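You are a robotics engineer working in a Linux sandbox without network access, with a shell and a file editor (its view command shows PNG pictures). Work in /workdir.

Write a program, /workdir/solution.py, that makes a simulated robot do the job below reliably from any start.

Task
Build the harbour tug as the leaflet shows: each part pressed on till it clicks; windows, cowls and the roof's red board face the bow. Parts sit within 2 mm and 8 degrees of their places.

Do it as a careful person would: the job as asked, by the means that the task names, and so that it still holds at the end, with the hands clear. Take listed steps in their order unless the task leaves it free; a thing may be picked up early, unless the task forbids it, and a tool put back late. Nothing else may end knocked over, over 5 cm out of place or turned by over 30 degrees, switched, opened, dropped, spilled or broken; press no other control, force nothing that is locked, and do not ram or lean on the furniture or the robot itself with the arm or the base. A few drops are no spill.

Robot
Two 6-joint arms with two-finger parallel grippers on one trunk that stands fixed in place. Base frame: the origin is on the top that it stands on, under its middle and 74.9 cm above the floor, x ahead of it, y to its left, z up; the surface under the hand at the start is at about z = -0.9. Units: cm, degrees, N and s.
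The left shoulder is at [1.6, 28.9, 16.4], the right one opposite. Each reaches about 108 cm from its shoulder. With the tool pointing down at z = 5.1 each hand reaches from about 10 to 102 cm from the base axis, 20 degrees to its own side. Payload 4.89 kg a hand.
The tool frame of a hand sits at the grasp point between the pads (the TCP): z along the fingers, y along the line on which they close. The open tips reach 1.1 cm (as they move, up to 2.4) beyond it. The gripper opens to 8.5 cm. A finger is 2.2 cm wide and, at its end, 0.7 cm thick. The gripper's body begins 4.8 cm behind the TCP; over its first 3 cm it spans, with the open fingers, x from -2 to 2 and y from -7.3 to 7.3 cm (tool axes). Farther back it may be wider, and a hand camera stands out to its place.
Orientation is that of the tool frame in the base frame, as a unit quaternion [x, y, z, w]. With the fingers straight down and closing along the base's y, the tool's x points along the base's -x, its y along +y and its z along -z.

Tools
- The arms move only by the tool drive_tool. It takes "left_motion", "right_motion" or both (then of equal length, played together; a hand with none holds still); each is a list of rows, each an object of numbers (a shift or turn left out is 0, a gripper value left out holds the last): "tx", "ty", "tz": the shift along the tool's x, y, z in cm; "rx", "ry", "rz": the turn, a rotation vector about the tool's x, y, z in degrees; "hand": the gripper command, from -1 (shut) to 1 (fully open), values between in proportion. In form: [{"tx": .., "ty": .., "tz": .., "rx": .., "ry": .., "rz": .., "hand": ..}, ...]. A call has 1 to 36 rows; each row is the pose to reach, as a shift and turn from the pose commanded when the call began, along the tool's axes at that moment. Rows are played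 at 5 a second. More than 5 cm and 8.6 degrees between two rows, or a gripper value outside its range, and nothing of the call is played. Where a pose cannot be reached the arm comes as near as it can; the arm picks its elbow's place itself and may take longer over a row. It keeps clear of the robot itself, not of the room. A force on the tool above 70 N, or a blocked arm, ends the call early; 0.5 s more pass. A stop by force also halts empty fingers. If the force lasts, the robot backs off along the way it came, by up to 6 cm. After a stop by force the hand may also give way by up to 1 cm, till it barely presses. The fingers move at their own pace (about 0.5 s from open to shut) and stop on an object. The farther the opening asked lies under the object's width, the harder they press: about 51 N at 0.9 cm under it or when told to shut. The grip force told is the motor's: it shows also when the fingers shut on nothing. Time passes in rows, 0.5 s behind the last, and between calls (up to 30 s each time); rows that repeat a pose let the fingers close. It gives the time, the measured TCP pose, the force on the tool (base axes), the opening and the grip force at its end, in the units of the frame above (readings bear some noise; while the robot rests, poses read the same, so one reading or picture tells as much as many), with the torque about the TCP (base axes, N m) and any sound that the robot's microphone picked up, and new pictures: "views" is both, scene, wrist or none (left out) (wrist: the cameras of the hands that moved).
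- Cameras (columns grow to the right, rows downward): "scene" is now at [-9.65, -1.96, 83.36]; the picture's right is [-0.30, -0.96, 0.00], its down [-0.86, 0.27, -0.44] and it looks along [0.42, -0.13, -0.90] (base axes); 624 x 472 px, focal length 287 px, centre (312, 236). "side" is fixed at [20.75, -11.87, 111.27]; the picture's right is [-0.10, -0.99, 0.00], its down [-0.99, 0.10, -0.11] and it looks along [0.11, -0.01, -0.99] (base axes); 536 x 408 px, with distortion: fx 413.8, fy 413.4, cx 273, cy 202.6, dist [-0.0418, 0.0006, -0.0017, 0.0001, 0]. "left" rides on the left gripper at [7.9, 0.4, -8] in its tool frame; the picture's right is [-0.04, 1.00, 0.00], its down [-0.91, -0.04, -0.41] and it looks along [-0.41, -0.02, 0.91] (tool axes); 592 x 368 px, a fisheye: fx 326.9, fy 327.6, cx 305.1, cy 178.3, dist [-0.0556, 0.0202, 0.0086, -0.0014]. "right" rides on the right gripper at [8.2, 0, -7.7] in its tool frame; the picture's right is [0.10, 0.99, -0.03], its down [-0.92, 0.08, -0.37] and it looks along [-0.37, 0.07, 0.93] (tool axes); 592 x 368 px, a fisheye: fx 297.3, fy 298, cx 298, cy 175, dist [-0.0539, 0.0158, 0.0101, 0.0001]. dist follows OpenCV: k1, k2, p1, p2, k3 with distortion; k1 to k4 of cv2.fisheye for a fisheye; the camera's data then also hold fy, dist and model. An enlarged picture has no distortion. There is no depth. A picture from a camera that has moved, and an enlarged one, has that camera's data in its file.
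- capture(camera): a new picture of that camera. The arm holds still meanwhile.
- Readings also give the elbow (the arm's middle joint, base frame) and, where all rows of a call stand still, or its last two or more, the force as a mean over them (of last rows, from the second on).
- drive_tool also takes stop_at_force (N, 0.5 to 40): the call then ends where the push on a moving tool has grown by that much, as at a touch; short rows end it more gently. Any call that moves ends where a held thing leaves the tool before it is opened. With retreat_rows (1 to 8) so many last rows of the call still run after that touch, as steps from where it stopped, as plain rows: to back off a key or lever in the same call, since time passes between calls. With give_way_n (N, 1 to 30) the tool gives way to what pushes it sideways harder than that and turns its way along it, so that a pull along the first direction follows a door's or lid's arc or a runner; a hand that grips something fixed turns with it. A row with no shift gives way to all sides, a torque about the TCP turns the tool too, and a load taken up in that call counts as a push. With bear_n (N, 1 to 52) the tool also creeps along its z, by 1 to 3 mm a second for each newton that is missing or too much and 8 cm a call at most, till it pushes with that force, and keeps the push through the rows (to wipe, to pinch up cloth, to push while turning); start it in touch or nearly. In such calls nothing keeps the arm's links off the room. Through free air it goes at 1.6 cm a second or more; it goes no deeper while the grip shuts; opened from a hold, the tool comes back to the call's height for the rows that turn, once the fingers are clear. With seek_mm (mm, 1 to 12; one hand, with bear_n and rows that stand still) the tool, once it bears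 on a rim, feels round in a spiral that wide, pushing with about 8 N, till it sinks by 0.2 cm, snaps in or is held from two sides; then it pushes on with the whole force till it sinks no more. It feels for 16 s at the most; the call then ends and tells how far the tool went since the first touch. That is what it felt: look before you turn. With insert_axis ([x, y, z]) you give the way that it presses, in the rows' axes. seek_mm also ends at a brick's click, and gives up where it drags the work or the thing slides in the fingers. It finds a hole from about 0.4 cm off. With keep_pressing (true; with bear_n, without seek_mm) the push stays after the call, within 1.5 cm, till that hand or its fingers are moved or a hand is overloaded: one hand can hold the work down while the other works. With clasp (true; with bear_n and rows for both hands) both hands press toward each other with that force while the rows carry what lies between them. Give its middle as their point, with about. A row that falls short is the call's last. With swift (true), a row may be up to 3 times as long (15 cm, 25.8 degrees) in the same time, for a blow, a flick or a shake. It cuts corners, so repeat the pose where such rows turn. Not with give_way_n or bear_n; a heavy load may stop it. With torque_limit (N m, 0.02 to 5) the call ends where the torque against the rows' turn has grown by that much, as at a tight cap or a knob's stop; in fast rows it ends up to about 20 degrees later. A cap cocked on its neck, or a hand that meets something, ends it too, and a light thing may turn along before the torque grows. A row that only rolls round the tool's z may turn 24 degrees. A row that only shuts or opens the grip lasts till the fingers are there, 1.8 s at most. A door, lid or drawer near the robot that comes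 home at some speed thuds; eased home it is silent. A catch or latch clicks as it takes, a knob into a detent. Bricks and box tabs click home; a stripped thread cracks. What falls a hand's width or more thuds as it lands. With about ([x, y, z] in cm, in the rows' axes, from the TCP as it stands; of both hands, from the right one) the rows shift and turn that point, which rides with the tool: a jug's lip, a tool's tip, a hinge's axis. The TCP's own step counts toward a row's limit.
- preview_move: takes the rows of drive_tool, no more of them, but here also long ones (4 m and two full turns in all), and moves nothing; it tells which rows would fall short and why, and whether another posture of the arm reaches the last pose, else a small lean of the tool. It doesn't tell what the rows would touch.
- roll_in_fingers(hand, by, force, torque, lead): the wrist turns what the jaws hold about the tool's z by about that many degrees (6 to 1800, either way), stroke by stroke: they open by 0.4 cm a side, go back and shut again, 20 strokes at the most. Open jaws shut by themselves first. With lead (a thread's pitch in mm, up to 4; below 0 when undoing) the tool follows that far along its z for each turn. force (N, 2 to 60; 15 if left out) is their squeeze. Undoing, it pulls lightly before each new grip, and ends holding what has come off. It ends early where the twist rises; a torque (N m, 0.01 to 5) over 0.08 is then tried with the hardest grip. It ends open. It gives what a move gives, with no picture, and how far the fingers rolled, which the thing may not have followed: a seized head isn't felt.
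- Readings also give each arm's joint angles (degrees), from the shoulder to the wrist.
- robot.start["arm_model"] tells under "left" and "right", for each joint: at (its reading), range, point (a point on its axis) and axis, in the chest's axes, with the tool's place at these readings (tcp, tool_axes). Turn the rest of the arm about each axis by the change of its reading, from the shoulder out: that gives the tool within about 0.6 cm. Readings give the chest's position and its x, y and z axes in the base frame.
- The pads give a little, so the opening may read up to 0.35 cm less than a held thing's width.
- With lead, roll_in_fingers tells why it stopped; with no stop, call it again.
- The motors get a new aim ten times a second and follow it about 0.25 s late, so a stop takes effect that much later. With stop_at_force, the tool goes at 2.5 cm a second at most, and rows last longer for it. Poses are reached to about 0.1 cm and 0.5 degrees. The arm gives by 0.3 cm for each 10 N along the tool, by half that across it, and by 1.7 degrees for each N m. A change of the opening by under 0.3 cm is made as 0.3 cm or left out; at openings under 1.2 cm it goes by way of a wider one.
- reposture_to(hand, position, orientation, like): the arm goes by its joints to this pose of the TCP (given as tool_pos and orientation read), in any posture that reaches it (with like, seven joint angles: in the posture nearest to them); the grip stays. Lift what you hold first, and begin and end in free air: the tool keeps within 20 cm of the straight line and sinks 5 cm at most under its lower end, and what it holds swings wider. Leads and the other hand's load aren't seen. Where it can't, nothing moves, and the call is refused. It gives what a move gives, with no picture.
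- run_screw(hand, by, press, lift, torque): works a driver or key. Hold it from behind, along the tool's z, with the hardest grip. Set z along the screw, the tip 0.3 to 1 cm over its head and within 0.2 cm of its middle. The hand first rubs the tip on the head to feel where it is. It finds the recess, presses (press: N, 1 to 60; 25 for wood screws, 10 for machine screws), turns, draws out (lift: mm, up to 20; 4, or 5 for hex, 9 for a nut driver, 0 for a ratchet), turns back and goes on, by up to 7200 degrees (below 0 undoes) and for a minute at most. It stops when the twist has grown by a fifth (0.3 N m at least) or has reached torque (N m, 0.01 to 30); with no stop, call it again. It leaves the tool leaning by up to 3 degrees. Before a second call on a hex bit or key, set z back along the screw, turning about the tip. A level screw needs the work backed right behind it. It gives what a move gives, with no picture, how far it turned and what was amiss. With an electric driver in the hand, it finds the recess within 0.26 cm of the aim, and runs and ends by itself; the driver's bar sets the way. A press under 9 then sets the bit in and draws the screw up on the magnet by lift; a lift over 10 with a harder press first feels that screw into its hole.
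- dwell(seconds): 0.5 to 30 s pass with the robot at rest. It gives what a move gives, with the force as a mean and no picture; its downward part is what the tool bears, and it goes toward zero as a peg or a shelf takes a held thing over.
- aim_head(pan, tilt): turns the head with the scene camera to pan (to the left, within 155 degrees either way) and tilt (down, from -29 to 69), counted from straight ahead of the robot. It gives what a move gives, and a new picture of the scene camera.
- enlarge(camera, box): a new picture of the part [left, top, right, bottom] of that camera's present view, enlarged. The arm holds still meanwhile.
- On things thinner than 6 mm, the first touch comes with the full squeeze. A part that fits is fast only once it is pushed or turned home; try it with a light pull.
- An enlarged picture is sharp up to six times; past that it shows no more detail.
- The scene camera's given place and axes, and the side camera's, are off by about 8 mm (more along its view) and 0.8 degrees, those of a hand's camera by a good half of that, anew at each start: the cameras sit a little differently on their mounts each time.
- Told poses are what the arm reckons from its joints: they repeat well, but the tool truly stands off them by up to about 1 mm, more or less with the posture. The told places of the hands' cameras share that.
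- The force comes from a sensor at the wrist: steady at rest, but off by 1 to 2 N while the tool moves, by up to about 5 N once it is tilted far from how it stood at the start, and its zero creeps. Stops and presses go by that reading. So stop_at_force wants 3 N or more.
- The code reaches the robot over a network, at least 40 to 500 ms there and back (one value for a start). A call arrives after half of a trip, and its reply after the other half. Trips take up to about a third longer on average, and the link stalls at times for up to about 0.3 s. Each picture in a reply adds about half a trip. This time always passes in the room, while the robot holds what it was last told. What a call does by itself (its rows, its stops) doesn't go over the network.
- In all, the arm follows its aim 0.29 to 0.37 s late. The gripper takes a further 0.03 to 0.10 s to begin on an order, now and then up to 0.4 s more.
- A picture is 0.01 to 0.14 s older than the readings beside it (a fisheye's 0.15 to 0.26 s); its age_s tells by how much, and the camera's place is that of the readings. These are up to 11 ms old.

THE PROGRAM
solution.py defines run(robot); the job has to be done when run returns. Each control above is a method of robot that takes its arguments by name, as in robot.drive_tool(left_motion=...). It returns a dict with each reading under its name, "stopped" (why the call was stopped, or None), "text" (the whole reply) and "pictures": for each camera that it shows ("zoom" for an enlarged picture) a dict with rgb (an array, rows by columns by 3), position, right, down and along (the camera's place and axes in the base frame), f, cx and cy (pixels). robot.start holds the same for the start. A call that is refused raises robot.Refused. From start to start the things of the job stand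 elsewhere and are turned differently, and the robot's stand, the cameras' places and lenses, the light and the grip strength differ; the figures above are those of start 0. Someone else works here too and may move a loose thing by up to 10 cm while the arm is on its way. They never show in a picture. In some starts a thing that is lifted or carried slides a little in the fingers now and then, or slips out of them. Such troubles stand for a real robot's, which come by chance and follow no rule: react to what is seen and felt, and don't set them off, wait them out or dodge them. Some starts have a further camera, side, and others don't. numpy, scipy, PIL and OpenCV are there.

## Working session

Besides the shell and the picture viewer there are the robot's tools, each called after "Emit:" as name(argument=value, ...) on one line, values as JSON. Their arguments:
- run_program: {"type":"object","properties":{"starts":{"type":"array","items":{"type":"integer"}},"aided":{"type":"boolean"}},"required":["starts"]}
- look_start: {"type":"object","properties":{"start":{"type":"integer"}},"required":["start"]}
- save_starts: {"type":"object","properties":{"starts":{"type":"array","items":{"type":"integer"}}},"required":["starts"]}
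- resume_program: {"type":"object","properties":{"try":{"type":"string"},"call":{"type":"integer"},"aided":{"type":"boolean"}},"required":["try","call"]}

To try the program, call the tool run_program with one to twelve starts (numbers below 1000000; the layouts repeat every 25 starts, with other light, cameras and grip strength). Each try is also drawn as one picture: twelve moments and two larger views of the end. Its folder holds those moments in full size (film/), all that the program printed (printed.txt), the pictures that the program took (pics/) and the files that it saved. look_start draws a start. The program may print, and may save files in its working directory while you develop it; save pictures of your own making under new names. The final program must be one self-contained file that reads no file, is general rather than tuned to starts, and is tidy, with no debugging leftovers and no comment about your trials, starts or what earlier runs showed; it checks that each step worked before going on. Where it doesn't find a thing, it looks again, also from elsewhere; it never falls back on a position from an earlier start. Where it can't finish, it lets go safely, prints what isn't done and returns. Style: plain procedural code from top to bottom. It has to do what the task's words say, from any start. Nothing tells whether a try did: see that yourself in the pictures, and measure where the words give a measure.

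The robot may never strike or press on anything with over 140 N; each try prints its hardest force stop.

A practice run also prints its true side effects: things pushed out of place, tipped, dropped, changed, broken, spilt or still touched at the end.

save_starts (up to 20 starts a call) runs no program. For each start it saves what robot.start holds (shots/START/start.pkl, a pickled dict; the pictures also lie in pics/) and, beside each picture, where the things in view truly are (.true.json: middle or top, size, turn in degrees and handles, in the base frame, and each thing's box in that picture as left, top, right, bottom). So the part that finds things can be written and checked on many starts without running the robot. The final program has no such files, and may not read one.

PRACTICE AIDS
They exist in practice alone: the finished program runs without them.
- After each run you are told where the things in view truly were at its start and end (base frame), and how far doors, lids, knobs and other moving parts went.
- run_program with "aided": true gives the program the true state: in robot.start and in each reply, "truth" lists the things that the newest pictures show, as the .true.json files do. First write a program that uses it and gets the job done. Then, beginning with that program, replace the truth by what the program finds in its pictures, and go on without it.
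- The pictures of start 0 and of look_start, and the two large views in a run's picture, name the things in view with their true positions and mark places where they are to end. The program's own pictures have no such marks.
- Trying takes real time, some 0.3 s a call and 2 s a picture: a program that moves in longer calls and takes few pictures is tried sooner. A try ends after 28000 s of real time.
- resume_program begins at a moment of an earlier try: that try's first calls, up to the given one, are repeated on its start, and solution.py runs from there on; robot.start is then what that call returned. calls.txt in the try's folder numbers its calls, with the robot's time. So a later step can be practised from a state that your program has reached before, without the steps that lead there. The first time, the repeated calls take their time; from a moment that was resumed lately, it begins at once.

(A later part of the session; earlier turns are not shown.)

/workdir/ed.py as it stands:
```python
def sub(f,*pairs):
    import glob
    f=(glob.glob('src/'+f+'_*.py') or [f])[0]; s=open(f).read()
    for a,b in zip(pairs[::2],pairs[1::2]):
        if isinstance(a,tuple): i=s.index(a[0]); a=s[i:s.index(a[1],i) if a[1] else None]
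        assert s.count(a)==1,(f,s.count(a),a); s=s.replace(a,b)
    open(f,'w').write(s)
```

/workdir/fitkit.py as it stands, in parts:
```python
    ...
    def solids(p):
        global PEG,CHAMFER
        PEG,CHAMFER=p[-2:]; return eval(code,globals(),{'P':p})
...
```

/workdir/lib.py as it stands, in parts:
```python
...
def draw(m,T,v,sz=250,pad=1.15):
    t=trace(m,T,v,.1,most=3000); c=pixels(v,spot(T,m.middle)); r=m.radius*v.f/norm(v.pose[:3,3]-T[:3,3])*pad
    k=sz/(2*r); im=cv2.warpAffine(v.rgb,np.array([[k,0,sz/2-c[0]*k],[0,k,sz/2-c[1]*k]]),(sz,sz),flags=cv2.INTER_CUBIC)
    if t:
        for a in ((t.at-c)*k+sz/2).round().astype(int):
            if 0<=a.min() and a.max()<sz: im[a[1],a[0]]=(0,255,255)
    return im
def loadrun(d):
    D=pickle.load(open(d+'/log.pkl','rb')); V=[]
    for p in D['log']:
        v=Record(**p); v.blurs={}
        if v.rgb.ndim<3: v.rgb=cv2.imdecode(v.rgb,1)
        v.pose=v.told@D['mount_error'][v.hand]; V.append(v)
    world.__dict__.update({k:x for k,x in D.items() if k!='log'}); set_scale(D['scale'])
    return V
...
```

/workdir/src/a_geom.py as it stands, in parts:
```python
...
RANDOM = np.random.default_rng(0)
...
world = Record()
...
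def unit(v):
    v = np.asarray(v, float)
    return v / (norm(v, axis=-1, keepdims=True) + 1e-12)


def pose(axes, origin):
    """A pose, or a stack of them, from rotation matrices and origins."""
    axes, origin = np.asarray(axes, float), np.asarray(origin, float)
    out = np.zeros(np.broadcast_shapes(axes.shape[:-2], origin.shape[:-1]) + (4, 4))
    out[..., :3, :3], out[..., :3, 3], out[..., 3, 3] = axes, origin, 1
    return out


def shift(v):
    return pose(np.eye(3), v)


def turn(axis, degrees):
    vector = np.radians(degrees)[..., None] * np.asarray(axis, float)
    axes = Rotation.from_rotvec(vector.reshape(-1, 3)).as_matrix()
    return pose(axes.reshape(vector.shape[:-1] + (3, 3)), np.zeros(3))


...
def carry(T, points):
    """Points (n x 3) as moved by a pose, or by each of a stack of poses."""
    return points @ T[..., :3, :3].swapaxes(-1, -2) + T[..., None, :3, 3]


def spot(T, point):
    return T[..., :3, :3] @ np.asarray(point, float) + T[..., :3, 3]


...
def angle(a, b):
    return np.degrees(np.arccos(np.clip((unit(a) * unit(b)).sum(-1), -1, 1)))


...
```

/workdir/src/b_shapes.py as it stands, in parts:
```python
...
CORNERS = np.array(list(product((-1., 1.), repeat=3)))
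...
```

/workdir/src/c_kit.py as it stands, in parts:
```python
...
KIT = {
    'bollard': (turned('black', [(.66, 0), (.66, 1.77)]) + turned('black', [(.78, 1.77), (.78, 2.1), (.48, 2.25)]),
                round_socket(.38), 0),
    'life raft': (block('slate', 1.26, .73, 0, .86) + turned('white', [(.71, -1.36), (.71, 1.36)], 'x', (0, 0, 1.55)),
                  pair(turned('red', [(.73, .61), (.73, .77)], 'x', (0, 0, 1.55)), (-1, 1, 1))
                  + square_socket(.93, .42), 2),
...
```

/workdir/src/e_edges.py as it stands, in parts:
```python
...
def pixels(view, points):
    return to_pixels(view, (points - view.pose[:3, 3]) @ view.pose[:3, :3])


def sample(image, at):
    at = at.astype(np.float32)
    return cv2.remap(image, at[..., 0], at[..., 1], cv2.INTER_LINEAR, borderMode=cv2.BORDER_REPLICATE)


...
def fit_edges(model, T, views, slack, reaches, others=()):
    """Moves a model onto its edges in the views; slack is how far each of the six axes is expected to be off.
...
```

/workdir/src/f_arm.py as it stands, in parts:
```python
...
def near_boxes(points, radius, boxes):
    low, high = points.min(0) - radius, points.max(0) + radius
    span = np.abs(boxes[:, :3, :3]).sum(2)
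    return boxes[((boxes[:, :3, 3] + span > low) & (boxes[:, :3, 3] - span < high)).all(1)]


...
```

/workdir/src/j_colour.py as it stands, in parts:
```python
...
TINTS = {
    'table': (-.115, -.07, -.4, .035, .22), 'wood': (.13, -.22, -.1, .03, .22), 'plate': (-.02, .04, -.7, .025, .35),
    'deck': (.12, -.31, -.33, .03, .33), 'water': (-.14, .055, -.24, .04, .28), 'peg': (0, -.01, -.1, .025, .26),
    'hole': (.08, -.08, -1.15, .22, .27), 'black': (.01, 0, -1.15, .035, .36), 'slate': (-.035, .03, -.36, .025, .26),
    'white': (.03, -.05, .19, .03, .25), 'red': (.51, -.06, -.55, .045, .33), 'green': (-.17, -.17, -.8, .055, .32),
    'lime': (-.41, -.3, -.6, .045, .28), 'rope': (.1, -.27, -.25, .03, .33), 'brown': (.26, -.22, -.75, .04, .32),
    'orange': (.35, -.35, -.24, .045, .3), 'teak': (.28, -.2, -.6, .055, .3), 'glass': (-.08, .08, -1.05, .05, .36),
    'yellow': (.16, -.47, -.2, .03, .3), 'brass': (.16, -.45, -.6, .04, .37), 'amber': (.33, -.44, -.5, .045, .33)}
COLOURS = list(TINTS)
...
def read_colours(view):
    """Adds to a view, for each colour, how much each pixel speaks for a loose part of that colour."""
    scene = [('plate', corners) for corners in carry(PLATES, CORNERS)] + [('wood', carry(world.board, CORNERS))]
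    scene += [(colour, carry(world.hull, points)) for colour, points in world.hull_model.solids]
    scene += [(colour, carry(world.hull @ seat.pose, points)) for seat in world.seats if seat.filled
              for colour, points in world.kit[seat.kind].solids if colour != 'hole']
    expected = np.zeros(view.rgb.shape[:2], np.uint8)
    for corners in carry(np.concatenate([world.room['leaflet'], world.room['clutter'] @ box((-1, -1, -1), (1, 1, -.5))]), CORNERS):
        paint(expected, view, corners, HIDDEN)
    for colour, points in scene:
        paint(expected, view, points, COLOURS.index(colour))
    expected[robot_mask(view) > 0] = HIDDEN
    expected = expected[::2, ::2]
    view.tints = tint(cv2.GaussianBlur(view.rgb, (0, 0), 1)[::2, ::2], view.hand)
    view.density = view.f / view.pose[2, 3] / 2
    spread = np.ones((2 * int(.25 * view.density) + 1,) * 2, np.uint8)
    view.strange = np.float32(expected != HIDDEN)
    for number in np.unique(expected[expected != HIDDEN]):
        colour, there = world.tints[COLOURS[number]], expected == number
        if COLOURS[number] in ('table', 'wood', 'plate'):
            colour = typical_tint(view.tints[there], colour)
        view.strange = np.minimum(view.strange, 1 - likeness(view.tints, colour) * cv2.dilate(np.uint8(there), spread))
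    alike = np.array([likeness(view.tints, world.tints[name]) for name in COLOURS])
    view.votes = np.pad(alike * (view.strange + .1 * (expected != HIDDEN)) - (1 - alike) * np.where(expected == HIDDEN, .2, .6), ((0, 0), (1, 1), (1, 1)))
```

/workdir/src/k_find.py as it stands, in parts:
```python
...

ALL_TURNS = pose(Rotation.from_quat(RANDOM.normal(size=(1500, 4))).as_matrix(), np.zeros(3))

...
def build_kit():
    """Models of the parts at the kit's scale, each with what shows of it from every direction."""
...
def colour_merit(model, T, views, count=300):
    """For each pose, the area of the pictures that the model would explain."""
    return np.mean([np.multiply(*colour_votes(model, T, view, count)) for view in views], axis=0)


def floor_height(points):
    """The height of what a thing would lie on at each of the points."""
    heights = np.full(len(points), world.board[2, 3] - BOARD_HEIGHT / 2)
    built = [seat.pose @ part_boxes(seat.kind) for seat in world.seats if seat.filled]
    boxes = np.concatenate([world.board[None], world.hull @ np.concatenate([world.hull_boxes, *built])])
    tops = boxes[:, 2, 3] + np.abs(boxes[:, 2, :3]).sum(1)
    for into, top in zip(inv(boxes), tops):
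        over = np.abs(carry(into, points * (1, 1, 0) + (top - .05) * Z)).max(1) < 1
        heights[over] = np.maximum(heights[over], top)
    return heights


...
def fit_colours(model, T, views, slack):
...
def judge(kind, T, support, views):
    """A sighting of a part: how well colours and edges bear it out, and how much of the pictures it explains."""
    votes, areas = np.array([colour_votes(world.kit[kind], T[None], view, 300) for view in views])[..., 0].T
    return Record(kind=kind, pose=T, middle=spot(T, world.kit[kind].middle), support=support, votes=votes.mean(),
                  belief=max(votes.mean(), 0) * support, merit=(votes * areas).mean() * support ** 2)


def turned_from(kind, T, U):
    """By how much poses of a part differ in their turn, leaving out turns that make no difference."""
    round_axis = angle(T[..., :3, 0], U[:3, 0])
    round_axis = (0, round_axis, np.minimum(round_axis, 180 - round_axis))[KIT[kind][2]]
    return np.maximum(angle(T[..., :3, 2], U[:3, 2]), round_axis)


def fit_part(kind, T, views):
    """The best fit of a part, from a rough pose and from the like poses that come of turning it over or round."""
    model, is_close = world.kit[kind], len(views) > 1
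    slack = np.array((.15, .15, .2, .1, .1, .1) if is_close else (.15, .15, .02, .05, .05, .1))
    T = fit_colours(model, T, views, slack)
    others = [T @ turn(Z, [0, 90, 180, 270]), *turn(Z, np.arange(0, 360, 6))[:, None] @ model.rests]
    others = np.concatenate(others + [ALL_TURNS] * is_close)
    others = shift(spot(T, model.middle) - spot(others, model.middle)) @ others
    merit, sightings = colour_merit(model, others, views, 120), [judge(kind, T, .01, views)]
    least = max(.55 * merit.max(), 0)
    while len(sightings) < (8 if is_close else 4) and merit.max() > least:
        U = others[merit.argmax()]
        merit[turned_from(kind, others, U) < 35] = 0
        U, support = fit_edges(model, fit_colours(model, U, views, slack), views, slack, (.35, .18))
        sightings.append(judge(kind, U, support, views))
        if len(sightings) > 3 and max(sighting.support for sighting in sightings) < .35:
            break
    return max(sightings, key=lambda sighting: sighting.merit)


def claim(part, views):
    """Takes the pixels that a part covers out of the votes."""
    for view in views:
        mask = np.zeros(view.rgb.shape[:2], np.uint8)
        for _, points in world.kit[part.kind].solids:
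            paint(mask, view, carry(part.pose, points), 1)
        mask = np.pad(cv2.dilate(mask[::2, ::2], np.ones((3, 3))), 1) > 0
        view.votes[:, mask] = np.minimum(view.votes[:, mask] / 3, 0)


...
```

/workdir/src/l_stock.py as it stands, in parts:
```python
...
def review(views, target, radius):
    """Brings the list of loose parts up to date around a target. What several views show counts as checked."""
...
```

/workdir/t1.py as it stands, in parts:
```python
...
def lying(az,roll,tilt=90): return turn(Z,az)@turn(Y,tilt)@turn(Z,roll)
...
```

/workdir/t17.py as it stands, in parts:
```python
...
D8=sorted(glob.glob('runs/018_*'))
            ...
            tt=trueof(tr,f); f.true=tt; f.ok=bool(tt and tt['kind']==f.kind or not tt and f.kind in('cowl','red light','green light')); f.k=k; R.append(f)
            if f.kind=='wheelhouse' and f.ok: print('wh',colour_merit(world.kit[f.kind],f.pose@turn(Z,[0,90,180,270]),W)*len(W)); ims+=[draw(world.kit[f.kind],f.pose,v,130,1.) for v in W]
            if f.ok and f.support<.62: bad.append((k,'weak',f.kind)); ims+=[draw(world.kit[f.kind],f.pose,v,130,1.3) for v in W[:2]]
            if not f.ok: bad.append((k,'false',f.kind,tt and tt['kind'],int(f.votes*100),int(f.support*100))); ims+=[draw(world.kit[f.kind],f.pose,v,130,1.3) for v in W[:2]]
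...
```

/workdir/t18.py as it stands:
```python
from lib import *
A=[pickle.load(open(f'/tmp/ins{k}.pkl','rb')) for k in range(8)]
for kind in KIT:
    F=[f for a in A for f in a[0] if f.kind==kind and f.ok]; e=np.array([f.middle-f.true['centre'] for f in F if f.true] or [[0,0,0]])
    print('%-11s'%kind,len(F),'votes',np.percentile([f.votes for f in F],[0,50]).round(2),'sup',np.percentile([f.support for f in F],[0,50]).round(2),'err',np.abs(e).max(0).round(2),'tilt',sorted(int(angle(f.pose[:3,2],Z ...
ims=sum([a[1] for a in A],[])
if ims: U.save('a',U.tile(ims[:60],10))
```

View /workdir/pics/a.png

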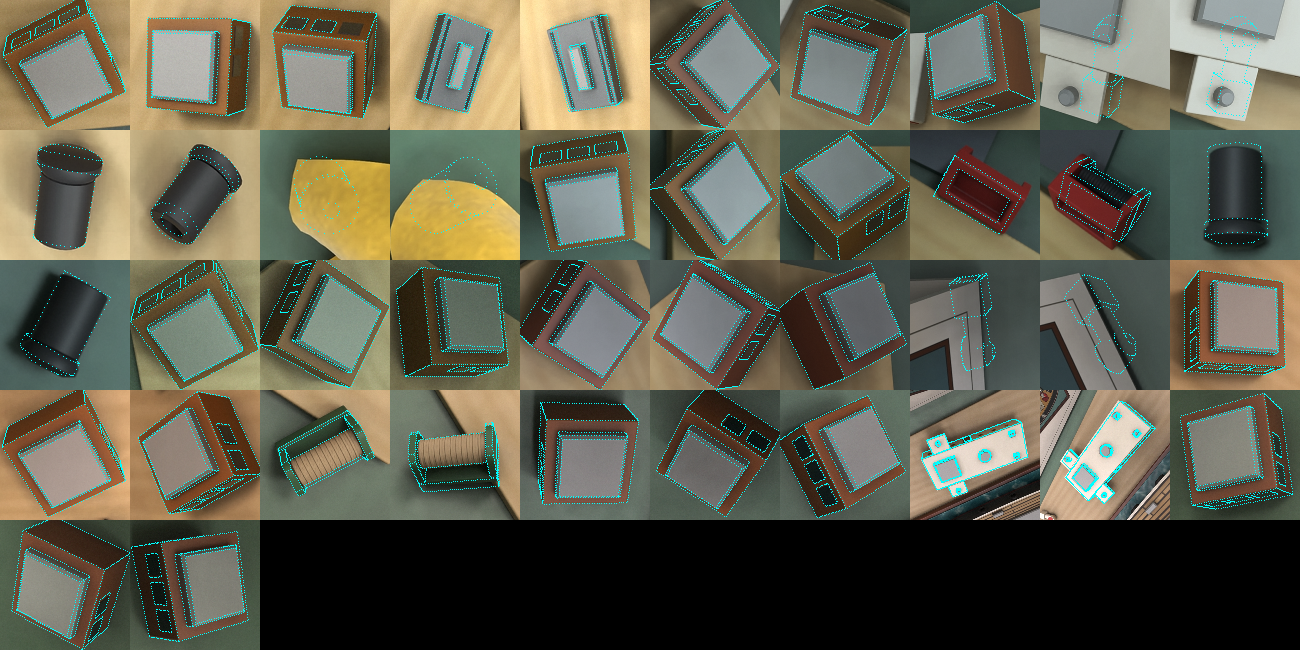

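```bash
cd /workdir && export OMP_NUM_THREADS=1; python - <<'E'
from ed import sub
sub('k',("def fit_part","def claim"),'''def fit_turns(kind, turns, middle, views, slack):
    """Fits of a part that begin at those of the given turns that suit the colours best."""
    model, sightings = world.kit[kind], []
    turns = shift(middle - spot(turns, model.middle)) @ turns
    merit = colour_merit(model, turns, views, 120)
    least = max(.5 * merit.max(), 0)
    while len(sightings) < 1 + 2 * len(views[:2]) and merit.max() > least:
        T = turns[merit.argmax()]
        merit[turned_from(kind, turns, T) < 22] = 0
        T = fit_colours(model, T, views, slack * (1, 1, 1, .2, .2, 1))
        sightings.append(judge(kind, *fit_edges(model, T, views, slack, (.35, .18)), views))
    return sightings


def fit_part(kind, T, views):
    """The best fit of a part near a rough pose: at rest on a level floor or, failing that, leaning on something."""
    model, is_close = world.kit[kind], len(views) > 1

    def worth(sighting):
        corners = carry(sighting.pose, model.corners)
        gap = (corners[:, 2] - floor_height(corners)).min()
        return sighting.merit * np.clip(1.2 - abs(gap), .6, 1)

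    slack = np.array((.15, .15, .2, .1, .1, .1) if is_close else (.15, .15, .02, .05, .05, .1))
    best = judge(kind, fit_colours(model, T, views, slack), .01, views)
    rests = np.concatenate(turn(Z, np.arange(0, 360, 6))[:, None] @ model.rests)
    best = max([best] + fit_turns(kind, rests, best.middle, views, slack), key=worth)
    for turns in [ALL_TURNS[:1500], ALL_TURNS[1500:]] * is_close:
        if .35 < best.support < .8:
            best = max([best] + fit_turns(kind, turns, best.middle, views, slack), key=worth)
        if .35 < best.support:
            ways = best.pose @ turn(Z, np.arange(0, 360, 90 if KIT[kind][2] == 1 else 360))
            fits = [judge(kind, *fit_edges(model, way, views, slack, (.25, .15)), views) for way in ways]
            best = max([best] + fits, key=worth)
    return best


def window_match(T, views):
    """For each of four ways round, how well the dark patches on the wheelhouse's walls match its windows."""
    pattern, dark = np.array([(1, 1, 1), (1, 1, -1), (-1, -1, -1), (-1, 1, 1)]), np.zeros((4, 3))
    patches = np.array([[(2.14, y + dy, z + dz) for dy, dz in product(np.linspace(-.25, .25, 5), repeat=2)]
                        for z, y in product((.7, 1.75), (-1.3, 0, 1.3))]) * world.scale
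    for view, k in product(views, range(4)):
        wall = T @ turn(Z, 90 * k)
        facing = wall[:3, 0] @ unit(view.pose[:3, 3] - spot(wall, patches[1, 0]))
        if facing > .2:
            below, pane = np.log(sample(view.rgb, pixels(view, carry(wall, patches)))[..., 0].mean(1) + 3).reshape(2, 3)
            dark[k] += facing * np.clip((below - pane - .15) / .15, -1, 1)
            if 'DBG' in globals(): print('   ',k,round(facing,2),(below-pane).round(2))
    return np.array([(np.roll(pattern, k, 0) * dark).sum() for k in range(4)])


''',"size=(1500, 4)","size=(3000, 4)",
"""    boxes = np.concatenate([world.board[None], world.hull @ np.concatenate([world.hull_boxes, *built])])
""","""    boxes = np.concatenate([world.board[None], world.hull @ np.concatenate([world.hull_boxes, *built])])
    boxes = near_boxes(points, 99 * Z, boxes) if len(points) else boxes
""")
sub('t17.py',"print('wh',colour_merit(world.kit[f.kind],f.pose@turn(Z,[0,90,180,270]),W)*len(W)); ims+=[draw(world.kit[f.kind],f.pose,v,130,1.) for v in W]","print('wh',window_match(f.pose,W))","D8=","import lib; lib.DBG=1\nD8=","f.support<.62","f.support<.68")
E
(python t17.py 'range(0,8,2)' & python t17.py 'range(1,8,2)'; wait); rm -f pics/a.png; python t18.py
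```

```text
    0 0.26 [ 0.09  0.14 -0.06]
    2 0.31 [-0.05  0.02  0.04]
    3 0.44 [0.45 0.46 0.47]
wh [ 0.858 -1.841  0.017  1.283]
    0 33 [(1, 'weak', 'windlass')]
    1 0.23 [-0.08 -0.08 -0.07]
    3 0.23 [-0.03 -0.26 -0.12]
    1 0.27 [ 0.01  0.08 -0.05]
    2 0.38 [-0.05 -0.06 -0.06]
wh [ 0.561 -1.052 -1.751  0.297]
    1 48 [(13, 'lost', 'cowl'), (29, 'lost', 'green light')]
    0 0.33 [0.17 0.19 0.19]
    2 0.27 [-0.07 -0.07 -0.03]
    2 0.27 [-0.06 -0.04  0.  ]
    3 0.4 [-0.07  0.39  0.3 ]
wh [ 3.023 -0.788 -2.218 -0.084]
    2 48 [(7, 'weak', 'windlass'), (13, 'weak', 'hatch')]
    0 0.26 [0.07 0.13 0.13]
    1 0.27 [ 0.05  0.01 -0.01]
    2 0.44 [-0.07 -0.04 -0.07]
wh [ 0.934 -1.103 -1.448  0.139]
    3 35 [(10, 'weak', 'cowl')]
    3 0.23 [-0.07  0.16  0.1 ]
    2 0.25 [-0.04 -0.07 -0.06]
    1 0.44 [ 0.5   0.49 -0.07]
wh [ 2.216  0.487 -1.326 -0.983]
    5 29 []
    1 0.32 [ 0.18  0.19 -0.06]
    3 0.28 [-0.06  0.14  0.12]
    2 0.55 [-0.09 -0.06 -0.06]
wh [ 2.327 -0.352 -2.204 -0.749]
    4 33 [(8, 'lost', 'cowl'), (15, 'weak', 'winch')]
    2 0.27 [-0.08 -0.1  -0.09]
    1 0.52 [ 1.16  1.15 -0.18]
    0 0.52 [1.18 1.17 1.16]
wh [ 3.937  0.766 -2.9   -0.271]
    6 34 [(26, 'weak', 'mast')]
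    1 0.24 [ 0.63  0.7  -0.08]
    1 0.28 [ 0.73  0.8  -0.11]
    2 0.38 [-0.11 -0.1  -0.1 ]
    0 0.48 [0.87 0.84 0.79]
wh [ 4.127  0.619 -3.083 -0.425]
    7 46 []
bollard     24 votes [0.49 0.65] sup [0.74 0.81] err [0.1  0.13 0.12] tilt [86, 86, 86, 87, 87, 87, 87, 88]
life raft   16 votes [0.56 0.7 ] sup [0.77 0.84] err [0.11 0.14 0.14] tilt [87, 89, 90, 90, 90, 90, 90, 91]
windlass    8 votes [0.54 0.76] sup [0.47 0.82] err [0.36 0.13 0.78] tilt [101, 101, 101, 101, 102, 102, 103, 177]
hatch       9 votes [0.53 0.73] sup [0.65 0.9 ] err [0.08 0.09 0.64] tilt [0, 0, 0, 0, 0, 0, 0, 0, 179]
winch       8 votes [0.48 0.57] sup [0.65 0.75] err [0.1  0.12 0.1 ] tilt [0, 0, 0, 0, 0, 0, 0, 13]
lifeboat    8 votes [0.73 0.82] sup [0.86 0.89] err [0.09 0.14 0.22] tilt [0, 1, 1, 1, 2, 2, 21, 24]
deckhouse   8 votes [0.72 0.83] sup [0.78 0.82] err [0.08 0.07 0.06] tilt [0, 0, 0, 0, 0, 0, 0, 0]
cowl        15 votes [0.57 0.67] sup [0.68 0.84] err [0 0 0] tilt [70, 89, 90, 90, 90, 90, 91, 91]
red light   8 votes [0.7  0.85] sup [0.85 0.89] err [0 0 0] tilt [87, 88, 89, 89, 89, 89, 89, 90]
green light 7 votes [0.67 0.83] sup [0.86 0.88] err [0 0 0] tilt [88, 88, 88, 88, 89, 89, 89]
wheelhouse  8 votes [0.64 0.68] sup [0.8  0.82] err [0.07 0.06 0.1 ] tilt [0, 0, 0, 0, 0, 0, 0, 0]
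smokestack  8 votes [0.54 0.89] sup [0.84 0.88] err [0.27 0.14 0.14] tilt [89, 89, 89, 90, 90, 90, 90, 90]
roof        9 votes [0.83 0.9 ] sup [0.77 0.81] err [0.14 0.11 0.15] tilt [0, 0, 0, 0, 0, 1, 1, 11, 12]
crown       8 votes [0.65 0.79] sup [0.73 0.95] err [0.11 0.08 0.07] tilt [0, 0, 0, 0, 0, 0, 1, 155]
beacon      8 votes [0.41 0.63] sup [0.72 0.83] err [0.11 0.14 0.08] tilt [88, 89, 89, 89, 89, 89, 91, 136]
mast        13 votes [0.79 0.91] sup [0.66 0.83] err [0.12 0.05 0.08] tilt [84, 92, 92, 92, 92, 92, 92, 92, 92, 92, 92, 96, 96]
```

View /workdir/pics/a.png

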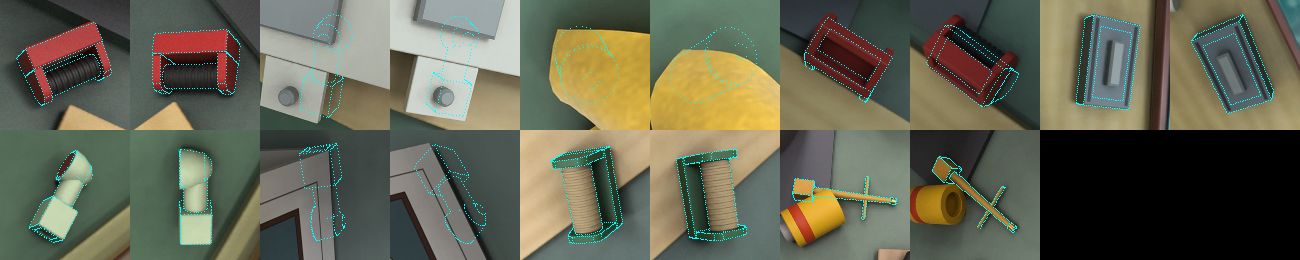

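```bash
cd /workdir && export OMP_NUM_THREADS=1; python - <<'E'
from ed import sub
sub('k',("def fit_turns","def window_match"),'''def fit_from(kind, poses, views, slack, count):
    """Fits of a part that begin at those of the given poses that suit the colours best."""
    model, starts = world.kit[kind], []
    merit = colour_merit(model, poses, views, 120)
    least = max(.4 * merit.max(), 0)
    while len(starts) < count and merit.max() > least:
        T = poses[merit.argmax()]
        merit[turned_from(kind, poses, T) < 22] = 0
        starts.append(judge(kind, fit_colours(model, T, views, slack), 1, views))
    starts.sort(key=lambda start: -start.merit)
    return [judge(kind, *fit_edges(model, start.pose, views, np.maximum(slack, .04), (.35, .18)), views) for start in starts[:6]]


def fit_part(kind, T, views):
    """The best fit of a part near a rough pose: at rest on a level floor or, failing that, leaning on something."""
    model, is_close = world.kit[kind], len(views) > 1
    level, free = np.array((.15, .15, .1, .02, .02, .1)), np.array((.2, .2, .3, .12, .12, .12))

    def worth(sighting):
        corners = carry(sighting.pose, model.corners)
        gap = (corners[:, 2] - floor_height(corners)).min()
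        return sighting.merit * np.clip(1.2 - abs(gap), .6, 1) * (1 if rest_angles(kind, sighting.pose).min() < 6 else .85)

    best = judge(kind, fit_colours(model, T, views, free if is_close else level), .01, views)
    rests = np.concatenate(turn(Z, np.arange(0, 360, 6))[:, None] @ model.rests)
    floors = np.unique(floor_height(best.middle + CORNERS).round(2))
    rests = np.concatenate([shift((*best.middle[:2], floor)) @ rests for floor in floors])
    best = max([best] + fit_from(kind, rests, views, level, 8 if is_close else 3), key=worth)
    for turns in np.split(ALL_TURNS, 3) * is_close:
        if .3 < best.support < .75:
            turns = shift(best.middle - spot(turns, model.middle) + .3 * RANDOM.normal(size=(len(turns), 3))) @ turns
            best = max([best] + fit_from(kind, turns, views, free, 12), key=worth)
        if .3 < best.support:
            ways = best.pose @ turn(Z, np.arange(0, 360, 90 if KIT[kind][2] == 1 else 360))
            best = max([best] + [judge(kind, *fit_edges(model, way, views, free, (.25, .15)), views) for way in ways], key=worth)
        if best.support < .4:
            break
    return best


''',"size=(3000, 4)","size=(6000, 4)","""        if facing > .2:
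""","""        if facing > .25:
""","dark[k] += facing * np.clip((below - pane - .15) / .15, -1, 1)","dark[k] += (facing - .2) * np.clip((below - pane - .06) / .12, -1, 1)",
"""            if 'DBG' in globals(): print('   ',k,round(facing,2),(below-pane).round(2))
""","",
"def fit_from(","""def rest_angles(kind, T):
    \"\"\"By how much a part leans from each of its ways of lying.\"\"\"
    ups = world.kit[kind].rests[:, 2, :3]
    return angle(ups, T[2, :3]) if KIT[kind][2] else np.abs(angle(ups, Z) - angle(T[2, :3], Z))


def fit_from(""")
sub('j',"    view.votes = np.pad","    alike[COLOURS.index('hole')] = .65 + .35 * alike[COLOURS.index('hole')]\n    view.votes = np.pad","'glass': (-.08, .08, -1.05, .05, .36)","'glass': (.1, -.06, -1.2, .12, .36)")
sub('t17.py',"f.ok and f.support<.68","f.ok and (f.support<.62 or tt and abs(tt['tilt']-angle(f.pose[:3,2],Z))>5)")
E
(python t17.py 'range(0,8,2)' & python t17.py 'range(1,8,2)'; wait); rm -f pics/a.png; python t18.py
```

```text
wh [ 0.889  0.389 -0.869  0.085]
    0 57 [(0, 'weak', 'roof'), (11, 'weak', 'deckhouse')]
wh [ 0.572 -0.259 -0.553 -0.093]
    1 98 [(1, 'weak', 'roof'), (8, 'weak', 'hatch'), (13, 'lost', 'cowl'), (14, 'weak', 'deckhouse'), (26, 'weak', 'crown'), (29, 'lost', 'green light')]
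    2 91 [(0, 'lost', 'wheelhouse'), (1, 'weak', 'roof'), (2, 'weak', 'roof'), (13, 'weak', 'hatch'), (15, 'weak', 'deckhouse'), (25, 'weak', 'crown')]
wh [ 0.762 -0.223 -0.823 -0.113]
    3 52 []
wh [ 0.706  0.235 -0.235 -0.235]
    5 49 [(8, 'weak', 'hatch'), (9, 'weak', 'deckhouse')]
wh [ 1.599 -0.237 -1.242 -0.463]
    4 62 [(0, 'weak', 'roof'), (8, 'lost', 'cowl'), (10, 'weak', 'hatch'), (12, 'weak', 'deckhouse'), (20, 'weak', 'crown')]
wh [ 2.136  0.566 -1.499 -0.071]
    6 65 [(4, 'weak', 'roof'), (12, 'weak', 'hatch'), (13, 'weak', 'hatch'), (14, 'weak', 'deckhouse'), (23, 'weak', 'crown')]
wh [ 1.605  0.178 -1.443  0.016]
    7 77 []
bollard     24 votes [0.47 0.68] sup [0.73 0.8 ] err [0.1  0.13 0.13] tilt [85, 86, 86, 87, 87, 87, 87, 87]
life raft   16 votes [0.59 0.69] sup [0.76 0.82] err [0.11 0.14 0.13] tilt [89, 90, 90, 90, 90, 90, 90, 90]
windlass    8 votes [0.69 0.76] sup [0.67 0.82] err [0.08 0.09 0.19] tilt [101, 101, 101, 102, 102, 102, 102, 125]
hatch       9 votes [0.67 0.71] sup [0.64 0.65] err [0.08 0.09 0.64] tilt [0, 0, 0, 178, 178, 179, 179, 179, 179]
winch       8 votes [0.45 0.56] sup [0.66 0.75] err [0.1  0.11 0.11] tilt [0, 0, 0, 0, 0, 0, 0, 13]
lifeboat    8 votes [0.74 0.84] sup [0.86 0.89] err [0.09 0.14 0.23] tilt [1, 1, 1, 1, 2, 2, 21, 24]
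deckhouse   8 votes [0.64 0.7 ] sup [0.51 0.56] err [0.06 0.07 0.59] tilt [0, 0, 179, 179, 179, 179, 179, 179]
cowl        15 votes [0.56 0.68] sup [0.72 0.83] err [0 0 0] tilt [70, 88, 90, 90, 90, 90, 90, 91]
red light   8 votes [0.72 0.87] sup [0.84 0.88] err [0 0 0] tilt [85, 88, 88, 88, 88, 89, 89, 89]
green light 7 votes [0.68 0.83] sup [0.83 0.89] err [0 0 0] tilt [87, 88, 88, 89, 89, 89, 89]
wheelhouse  7 votes [0.68 0.73] sup [0.8  0.82] err [0.07 0.06 0.09] tilt [0, 0, 0, 0, 0, 0, 0]
smokestack  8 votes [0.54 0.89] sup [0.83 0.87] err [0.27 0.14 0.16] tilt [89, 89, 89, 90, 90, 90, 90, 90]
roof        9 votes [0.68 0.74] sup [0.6  0.65] err [0.13 0.11 0.58] tilt [0, 11, 12, 177, 178, 178, 178, 178, 178]
crown       8 votes [0.72 0.83] sup [0.71 0.84] err [0.12 0.08 0.07] tilt [0, 0, 0, 0, 155, 177, 178, 178]
beacon      8 votes [0.46 0.66] sup [0.73 0.84] err [0.14 0.14 0.2 ] tilt [88, 88, 89, 89, 89, 89, 90, 136]
mast        13 votes [0.78 0.94] sup [0.68 0.83] err [0.12 0.05 0.08] tilt [84, 92, 92, 92, 92, 92, 92, 92, 92, 92, 93, 96, 96]
```

View /workdir/pics/a.png

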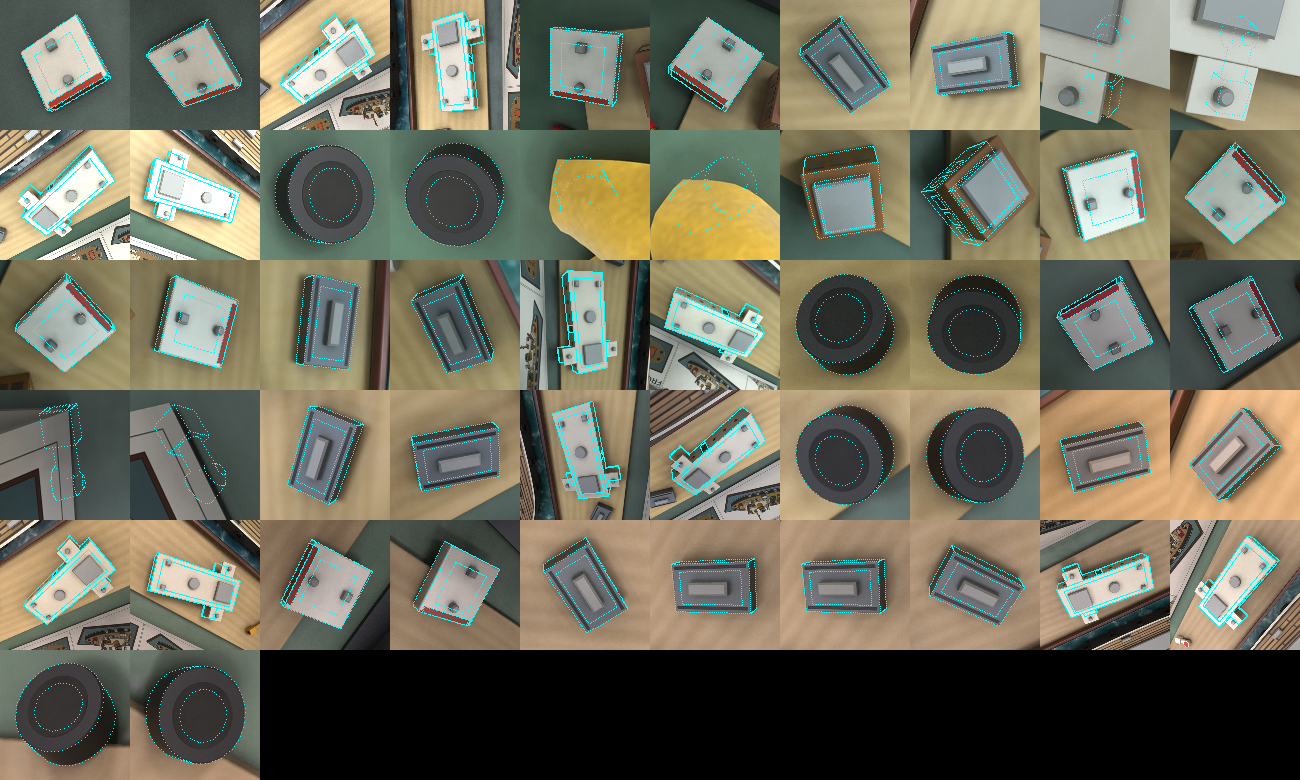

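```bash
cd /workdir && export OMP_NUM_THREADS=1; cat > t19.py <<'E'
from t17 import *
import lib
V=loadrun(D8[1]); world.tints={**TINTS,'wood':world.tints['wood'],'table':world.tints['table']}; build_kit()
print({k:angle(m.rests[:,:3,2],Z).round().tolist() for k,m in world.kit.items()})
_f=fit_from
def ff(kind,poses,*a):
    r=_f(kind,poses,*a); print(kind,len(poses),[(int(angle(f.pose[:3,2],Z)),round(float(f.votes),2),round(float(f.support),2),round(float(f.merit),1)) for f in r]); return r
lib.fit_from=ff
p,ns=world.insp[1]; world.loose=list(world.first); review([V[n] for n in ns],p.middle,3)
E
python t19.py
```

```text
{'bollard': [86.0, 180.0, 0.0, 153.0], 'life raft': [90.0, 90.0, 0.0, 90.0, 90.0], 'windlass': [104.0, 104.0, 0.0, 180.0, 90.0, 90.0], 'hatch': [0.0, 155.0, 155.0, 180.0, 90.0, 90.0, 90.0, 90.0], 'winch': [0.0, 101.0, 101.0, 180.0, 90.0, 90.0], 'lifeboat': [76.0, 76.0, 171.0, 171.0, 0.0], 'deckhouse': [0.0, 180.0, 90.0, 90.0], 'cowl': [90.0, 91.0, 0.0], 'red light': [89.0, 0.0, 180.0], 'green light': [89.0, 0.0, 180.0], 'wheelhouse': [0.0, 180.0, 90.0, 90.0, 90.0, 90.0], 'smokestack': [90.0, 0.0, 180.0], 'roof': [0.0, 180.0, 90.0, 90.0, 90.0, 90.0], 'crown': [0.0, 180.0, 90.0], 'beacon': [90.0, 0.0, 180.0], 'mast': [93.0, 93.0, 78.0, 78.0, 0.0]}
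roof 360 [(174, 0.72, 0.44, 5.0), (175, 0.69, 0.29, 2.0), (173, 0.7, 0.36, 3.2), (173, 0.72, 0.4, 4.1), (175, 0.67, 0.27, 1.8), (177, 0.64, 0.13, 0.4)]
roof 2000 [(170, 0.79, 0.41, 4.8), (177, 0.77, 0.45, 5.6), (168, 0.73, 0.41, 4.5), (171, 0.77, 0.35, 3.2), (169, 0.7, 0.35, 3.1), (158, 0.77, 0.32, 2.6)]
roof 2000 [(178, 0.74, 0.63, 10.6), (171, 0.76, 0.41, 4.6), (178, 0.71, 0.54, 7.4), (167, 0.69, 0.37, 3.4), (158, 0.72, 0.43, 4.3), (169, 0.75, 0.44, 5.2)]
roof 2000 [(171, 0.79, 0.44, 5.5), (178, 0.74, 0.63, 10.7), (177, 0.77, 0.45, 5.9), (171, 0.75, 0.38, 4.0), (159, 0.77, 0.29, 2.3), (169, 0.7, 0.32, 2.6)]
roof 360 [(178, 0.74, 0.63, 10.5), (177, 0.69, 0.53, 7.1), (179, 0.63, 0.16, 0.6), (177, 0.66, 0.36, 3.1), (178, 0.64, 0.15, 0.5), (175, 0.68, 0.38, 3.5)]
roof 2000 [(178, 0.74, 0.63, 10.6), (171, 0.76, 0.39, 4.2), (162, 0.75, 0.3, 2.4), (171, 0.76, 0.37, 3.7), (179, 0.72, 0.52, 6.8), (177, 0.77, 0.45, 5.7)]
roof 2000 [(178, 0.74, 0.64, 10.7), (171, 0.77, 0.41, 4.6), (178, 0.71, 0.46, 5.3), (171, 0.69, 0.42, 4.3), (162, 0.75, 0.35, 3.2), (168, 0.73, 0.41, 4.5)]
roof 2000 [(177, 0.77, 0.46, 6.0), (178, 0.73, 0.46, 5.5), (175, 0.74, 0.41, 4.5), (170, 0.67, 0.38, 3.5), (178, 0.71, 0.54, 7.3), (157, 0.72, 0.3, 2.3)]
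roof 360 [(178, 0.71, 0.52, 6.9), (178, 0.74, 0.63, 10.6), (177, 0.65, 0.39, 3.7), (179, 0.62, 0.18, 0.7), (177, 0.7, 0.41, 4.3), (178, 0.63, 0.14, 0.4)]
roof 2000 [(178, 0.74, 0.63, 10.6), (171, 0.79, 0.43, 5.1), (177, 0.77, 0.45, 5.7), (158, 0.72, 0.43, 4.3), (171, 0.76, 0.36, 3.5), (171, 0.74, 0.36, 3.5)]
roof 2000 [(177, 0.77, 0.46, 6.1), (177, 0.77, 0.46, 6.0), (171, 0.77, 0.42, 4.7), (177, 0.76, 0.45, 5.6), (178, 0.71, 0.55, 7.6), (156, 0.79, 0.48, 6.0)]
roof 2000 [(178, 0.74, 0.63, 10.5), (155, 0.71, 0.33, 2.8), (177, 0.77, 0.45, 5.7), (171, 0.76, 0.36, 3.5), (178, 0.71, 0.53, 7.1), (171, 0.77, 0.39, 4.2)]
roof 360 [(176, 0.65, 0.3, 2.1), (178, 0.63, 0.1, 0.2), (178, 0.61, 0.08, 0.2), (175, 0.66, 0.34, 2.6), (178, 0.6, 0.09, 0.2), (178, 0.61, 0.07, 0.1)]
roof 2000 [(158, 0.72, 0.36, 3.1), (171, 0.77, 0.41, 4.6), (163, 0.73, 0.33, 2.8), (168, 0.7, 0.38, 3.6), (171, 0.76, 0.32, 2.8), (167, 0.68, 0.34, 2.8)]
roof 2000 [(171, 0.79, 0.44, 5.6), (170, 0.8, 0.42, 4.9), (171, 0.76, 0.41, 4.5), (177, 0.77, 0.42, 5.1), (171, 0.74, 0.39, 3.9), (170, 0.67, 0.38, 3.4)]
roof 2000 [(177, 0.77, 0.46, 5.9), (177, 0.72, 0.44, 5.1), (171, 0.69, 0.4, 4.0), (178, 0.71, 0.54, 7.4), (171, 0.74, 0.38, 3.9), (158, 0.81, 0.35, 3.2)]
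roof 360 [(177, 0.66, 0.24, 1.3), (177, 0.63, 0.19, 0.8), (179, 0.62, 0.12, 0.3), (179, 0.6, 0.08, 0.2), (177, 0.58, 0.1, 0.2), (178, 0.6, 0.15, 0.5)]
roof 360 [(176, 0.55, 0.32, 2.0), (179, 0.55, 0.1, 0.2), (177, 0.58, 0.09, 0.2), (178, 0.54, 0.05, 0.1), (177, 0.54, 0.11, 0.2), (179, 0.54, 0.14, 0.4)]
roof 2000 [(157, 0.74, 0.26, 1.7), (178, 0.69, 0.41, 4.1), (153, 0.71, 0.26, 1.7), (169, 0.69, 0.44, 4.8), (178, 0.74, 0.56, 8.1), (178, 0.71, 0.54, 7.3)]
roof 2000 [(177, 0.77, 0.46, 6.0), (170, 0.79, 0.42, 5.0), (171, 0.79, 0.42, 5.1), (178, 0.69, 0.53, 6.8), (160, 0.69, 0.29, 2.1), (174, 0.74, 0.27, 2.0)]
roof 2000 [(178, 0.74, 0.63, 10.7), (174, 0.72, 0.39, 4.0), (177, 0.77, 0.46, 6.0), (171, 0.76, 0.37, 3.7), (178, 0.71, 0.34, 3.0), (168, 0.71, 0.43, 4.6)]
wheelhouse 720 [(177, 0.43, 0.07, 0.1), (178, 0.43, 0.11, 0.2), (178, 0.42, 0.16, 0.4), (179, 0.46, 0.07, 0.1), (178, 0.41, 0.11, 0.2), (179, 0.41, 0.09, 0.1)]
lifeboat 300 [(173, 0.41, 0.21, 0.2), (171, 0.39, 0.17, 0.1), (171, 0.42, 0.2, 0.2), (168, 0.35, 0.23, 0.2), (170, 0.36, 0.17, 0.1), (171, 0.29, 0.1, 0.0)]
lifeboat 300 [(171, 0.41, 0.24, 0.3), (173, 0.42, 0.18, 0.1), (176, 0.39, 0.14, 0.1), (171, 0.3, 0.19, 0.1), (170, 0.35, 0.14, 0.1), (168, 0.27, 0.13, 0.1)]
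lifeboat 600 [(171, 0.33, 0.15, 0.1), (170, 0.34, 0.14, 0.1), (169, 0.28, 0.13, 0.1), (169, 0.32, 0.11, 0.0), (171, 0.29, 0.07, 0.0), (171, 0.24, 0.11, 0.0)]
lifeboat 600 [(168, 0.35, 0.14, 0.1), (172, 0.33, 0.17, 0.1), (172, 0.34, 0.15, 0.1), (172, 0.32, 0.12, 0.0), (170, 0.31, 0.08, 0.0), (170, 0.27, 0.1, 0.0)]
wheelhouse 720 [(178, 0.38, 0.16, 0.3), (178, 0.4, 0.11, 0.2), (177, 0.39, 0.12, 0.2), (178, 0.39, 0.1, 0.1), (177, 0.35, 0.06, 0.0), (178, 0.36, 0.11, 0.1)]
wheelhouse 360 [(179, 0.22, 0.04, 0.0), (178, 0.23, 0.1, 0.1), (178, 0.22, 0.06, 0.0), (178, 0.21, 0.06, 0.0), (178, 0.2, 0.06, 0.0), (178, 0.16, 0.11, 0.1)]
lifeboat 300 [(168, 0.39, 0.17, 0.1), (171, 0.44, 0.19, 0.2), (172, 0.44, 0.18, 0.2), (169, 0.34, 0.17, 0.1), (170, 0.31, 0.18, 0.1), (171, 0.32, 0.17, 0.1)]
lifeboat 600 [(170, 0.38, 0.18, 0.1), (170, 0.4, 0.19, 0.2), (170, 0.29, 0.21, 0.2), (169, 0.34, 0.18, 0.1), (171, 0.35, 0.19, 0.2), (170, 0.31, 0.1, 0.0)]
lifeboat 600 [(172, 0.32, 0.18, 0.1), (171, 0.34, 0.14, 0.1), (171, 0.34, 0.15, 0.1), (169, 0.29, 0.08, 0.0), (171, 0.32, 0.12, 0.0), (170, 0.24, 0.08, 0.0)]
```

```bash
cd /workdir && export OMP_NUM_THREADS=1; python - <<'E'
from ed import sub
sub('b',"[(r, -.005), (r, .05)]","[(r, -.012), (r, .05)]","hx, hy, -.005, .05","hx, hy, -.012, .05")
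sub('j',"    alike[COLOURS.index('hole')] = .65 + .35 * alike[COLOURS.index('hole')]\n","","'hole': (.08, -.08, -1.15, .22, .27), ","")
sub('k',"[COLOURS.index(colour) for colour, _ in model.solids]","[COLOURS.index(solids[0][0] if colour == 'hole' else colour) for colour, _ in model.solids]",
"""        starts.append(judge(kind, fit_colours(model, T, views, slack), 1, views))
    starts.sort(key=lambda start: -start.merit)
    return [judge(kind, *fit_edges(model, start.pose, views, np.maximum(slack, .04), (.35, .18)), views) for start in starts[:6]]
""","""        merit[angle(poses[:, 2, :3], T[2, :3]) < 30] *= .85
        T, support = fit_edges(model, fit_colours(model, T, views, slack), views, np.maximum(slack, .04), (.35,))
        if support > .45:
            sightings.append(judge(kind, *fit_edges(model, T, views, np.maximum(slack, .04), (.18,)), views))
    return sightings
""","model, starts = world.kit[kind], []","model, sightings = world.kit[kind], []","""    while len(starts) < count and merit.max() > least:
""","""    for _ in range(count):
        if merit.max() <= least:
            break
""","views, free, 12)","views, free, 8)","level, 8 if is_close else 3","level, 7 if is_close else 3")
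E
(python t17.py 'range(0,8,2)' & python t17.py 'range(1,8,2)'; wait); rm -f pics/a.png; python t18.py
```

```text
wh [ 0.889  0.389 -0.869  0.085]
    0 70 [(0, 'weak', 'roof'), (11, 'weak', 'deckhouse')]
wh [ 0.572 -0.259 -0.553 -0.093]
    1 116 [(1, 'weak', 'roof'), (8, 'weak', 'hatch'), (13, 'lost', 'cowl'), (14, 'weak', 'deckhouse'), (26, 'weak', 'crown'), (29, 'lost', 'green light')]
    2 105 [(0, 'lost', 'wheelhouse'), (1, 'weak', 'roof'), (2, 'weak', 'roof'), (13, 'weak', 'hatch'), (15, 'weak', 'deckhouse'), (25, 'weak', 'crown')]
wh [ 0.762 -0.223 -0.823 -0.113]
    3 61 []
wh [ 0.706  0.235 -0.235 -0.235]
    5 58 [(8, 'weak', 'hatch'), (9, 'weak', 'deckhouse')]
wh [ 1.599 -0.237 -1.242 -0.463]
    4 69 [(0, 'weak', 'roof'), (8, 'lost', 'cowl'), (10, 'weak', 'hatch'), (12, 'weak', 'deckhouse'), (20, 'weak', 'crown')]
wh [ 2.136  0.566 -1.499 -0.071]
    6 78 [(4, 'weak', 'roof'), (12, 'weak', 'hatch'), (13, 'weak', 'hatch'), (14, 'weak', 'deckhouse'), (23, 'weak', 'crown')]
wh [ 1.605  0.178 -1.443  0.016]
    7 91 []
bollard     24 votes [0.47 0.68] sup [0.73 0.8 ] err [0.1  0.13 0.13] tilt [85, 86, 86, 87, 87, 87, 87, 87]
life raft   16 votes [0.59 0.69] sup [0.76 0.82] err [0.11 0.14 0.13] tilt [89, 90, 90, 90, 90, 90, 90, 90]
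windlass    8 votes [0.69 0.76] sup [0.67 0.82] err [0.08 0.09 0.19] tilt [101, 101, 101, 102, 102, 102, 102, 125]
hatch       9 votes [0.67 0.71] sup [0.64 0.65] err [0.08 0.09 0.64] tilt [0, 0, 0, 178, 178, 179, 179, 179, 179]
winch       8 votes [0.45 0.56] sup [0.66 0.75] err [0.1  0.11 0.11] tilt [0, 0, 0, 0, 0, 0, 0, 13]
lifeboat    8 votes [0.74 0.84] sup [0.86 0.89] err [0.09 0.14 0.23] tilt [1, 1, 1, 1, 2, 2, 21, 24]
deckhouse   8 votes [0.64 0.7 ] sup [0.51 0.56] err [0.06 0.07 0.59] tilt [0, 0, 179, 179, 179, 179, 179, 179]
cowl        15 votes [0.56 0.68] sup [0.72 0.83] err [0 0 0] tilt [70, 88, 90, 90, 90, 90, 90, 91]
red light   8 votes [0.72 0.87] sup [0.84 0.88] err [0 0 0] tilt [85, 88, 88, 88, 88, 89, 89, 89]
green light 7 votes [0.68 0.83] sup [0.83 0.89] err [0 0 0] tilt [87, 88, 88, 89, 89, 89, 89]
wheelhouse  7 votes [0.68 0.73] sup [0.8  0.82] err [0.07 0.06 0.09] tilt [0, 0, 0, 0, 0, 0, 0]
smokestack  8 votes [0.54 0.89] sup [0.83 0.87] err [0.27 0.14 0.16] tilt [89, 89, 89, 90, 90, 90, 90, 90]
roof        9 votes [0.68 0.74] sup [0.6  0.65] err [0.13 0.11 0.58] tilt [0, 11, 12, 177, 178, 178, 178, 178, 178]
crown       8 votes [0.72 0.83] sup [0.71 0.84] err [0.12 0.08 0.07] tilt [0, 0, 0, 0, 155, 177, 178, 178]
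beacon      8 votes [0.46 0.66] sup [0.73 0.84] err [0.14 0.14 0.2 ] tilt [88, 88, 89, 89, 89, 89, 90, 136]
mast        13 votes [0.78 0.94] sup [0.68 0.83] err [0.12 0.05 0.08] tilt [84, 92, 92, 92, 92, 92, 92, 92, 92, 92, 93, 96, 96]Traceback (most recent call last):
  File "<stdin>", line 2, in <module>
  File "/workdir/ed.py", line 6, in sub
    assert s.count(a)==1,(f,s.count(a),a); s=s.replace(a,b)
           ^^^^^^^^^^^^^
AssertionError: ('src/b_shapes.py', 0, '[(r, -.005), (r, .05)]')
```

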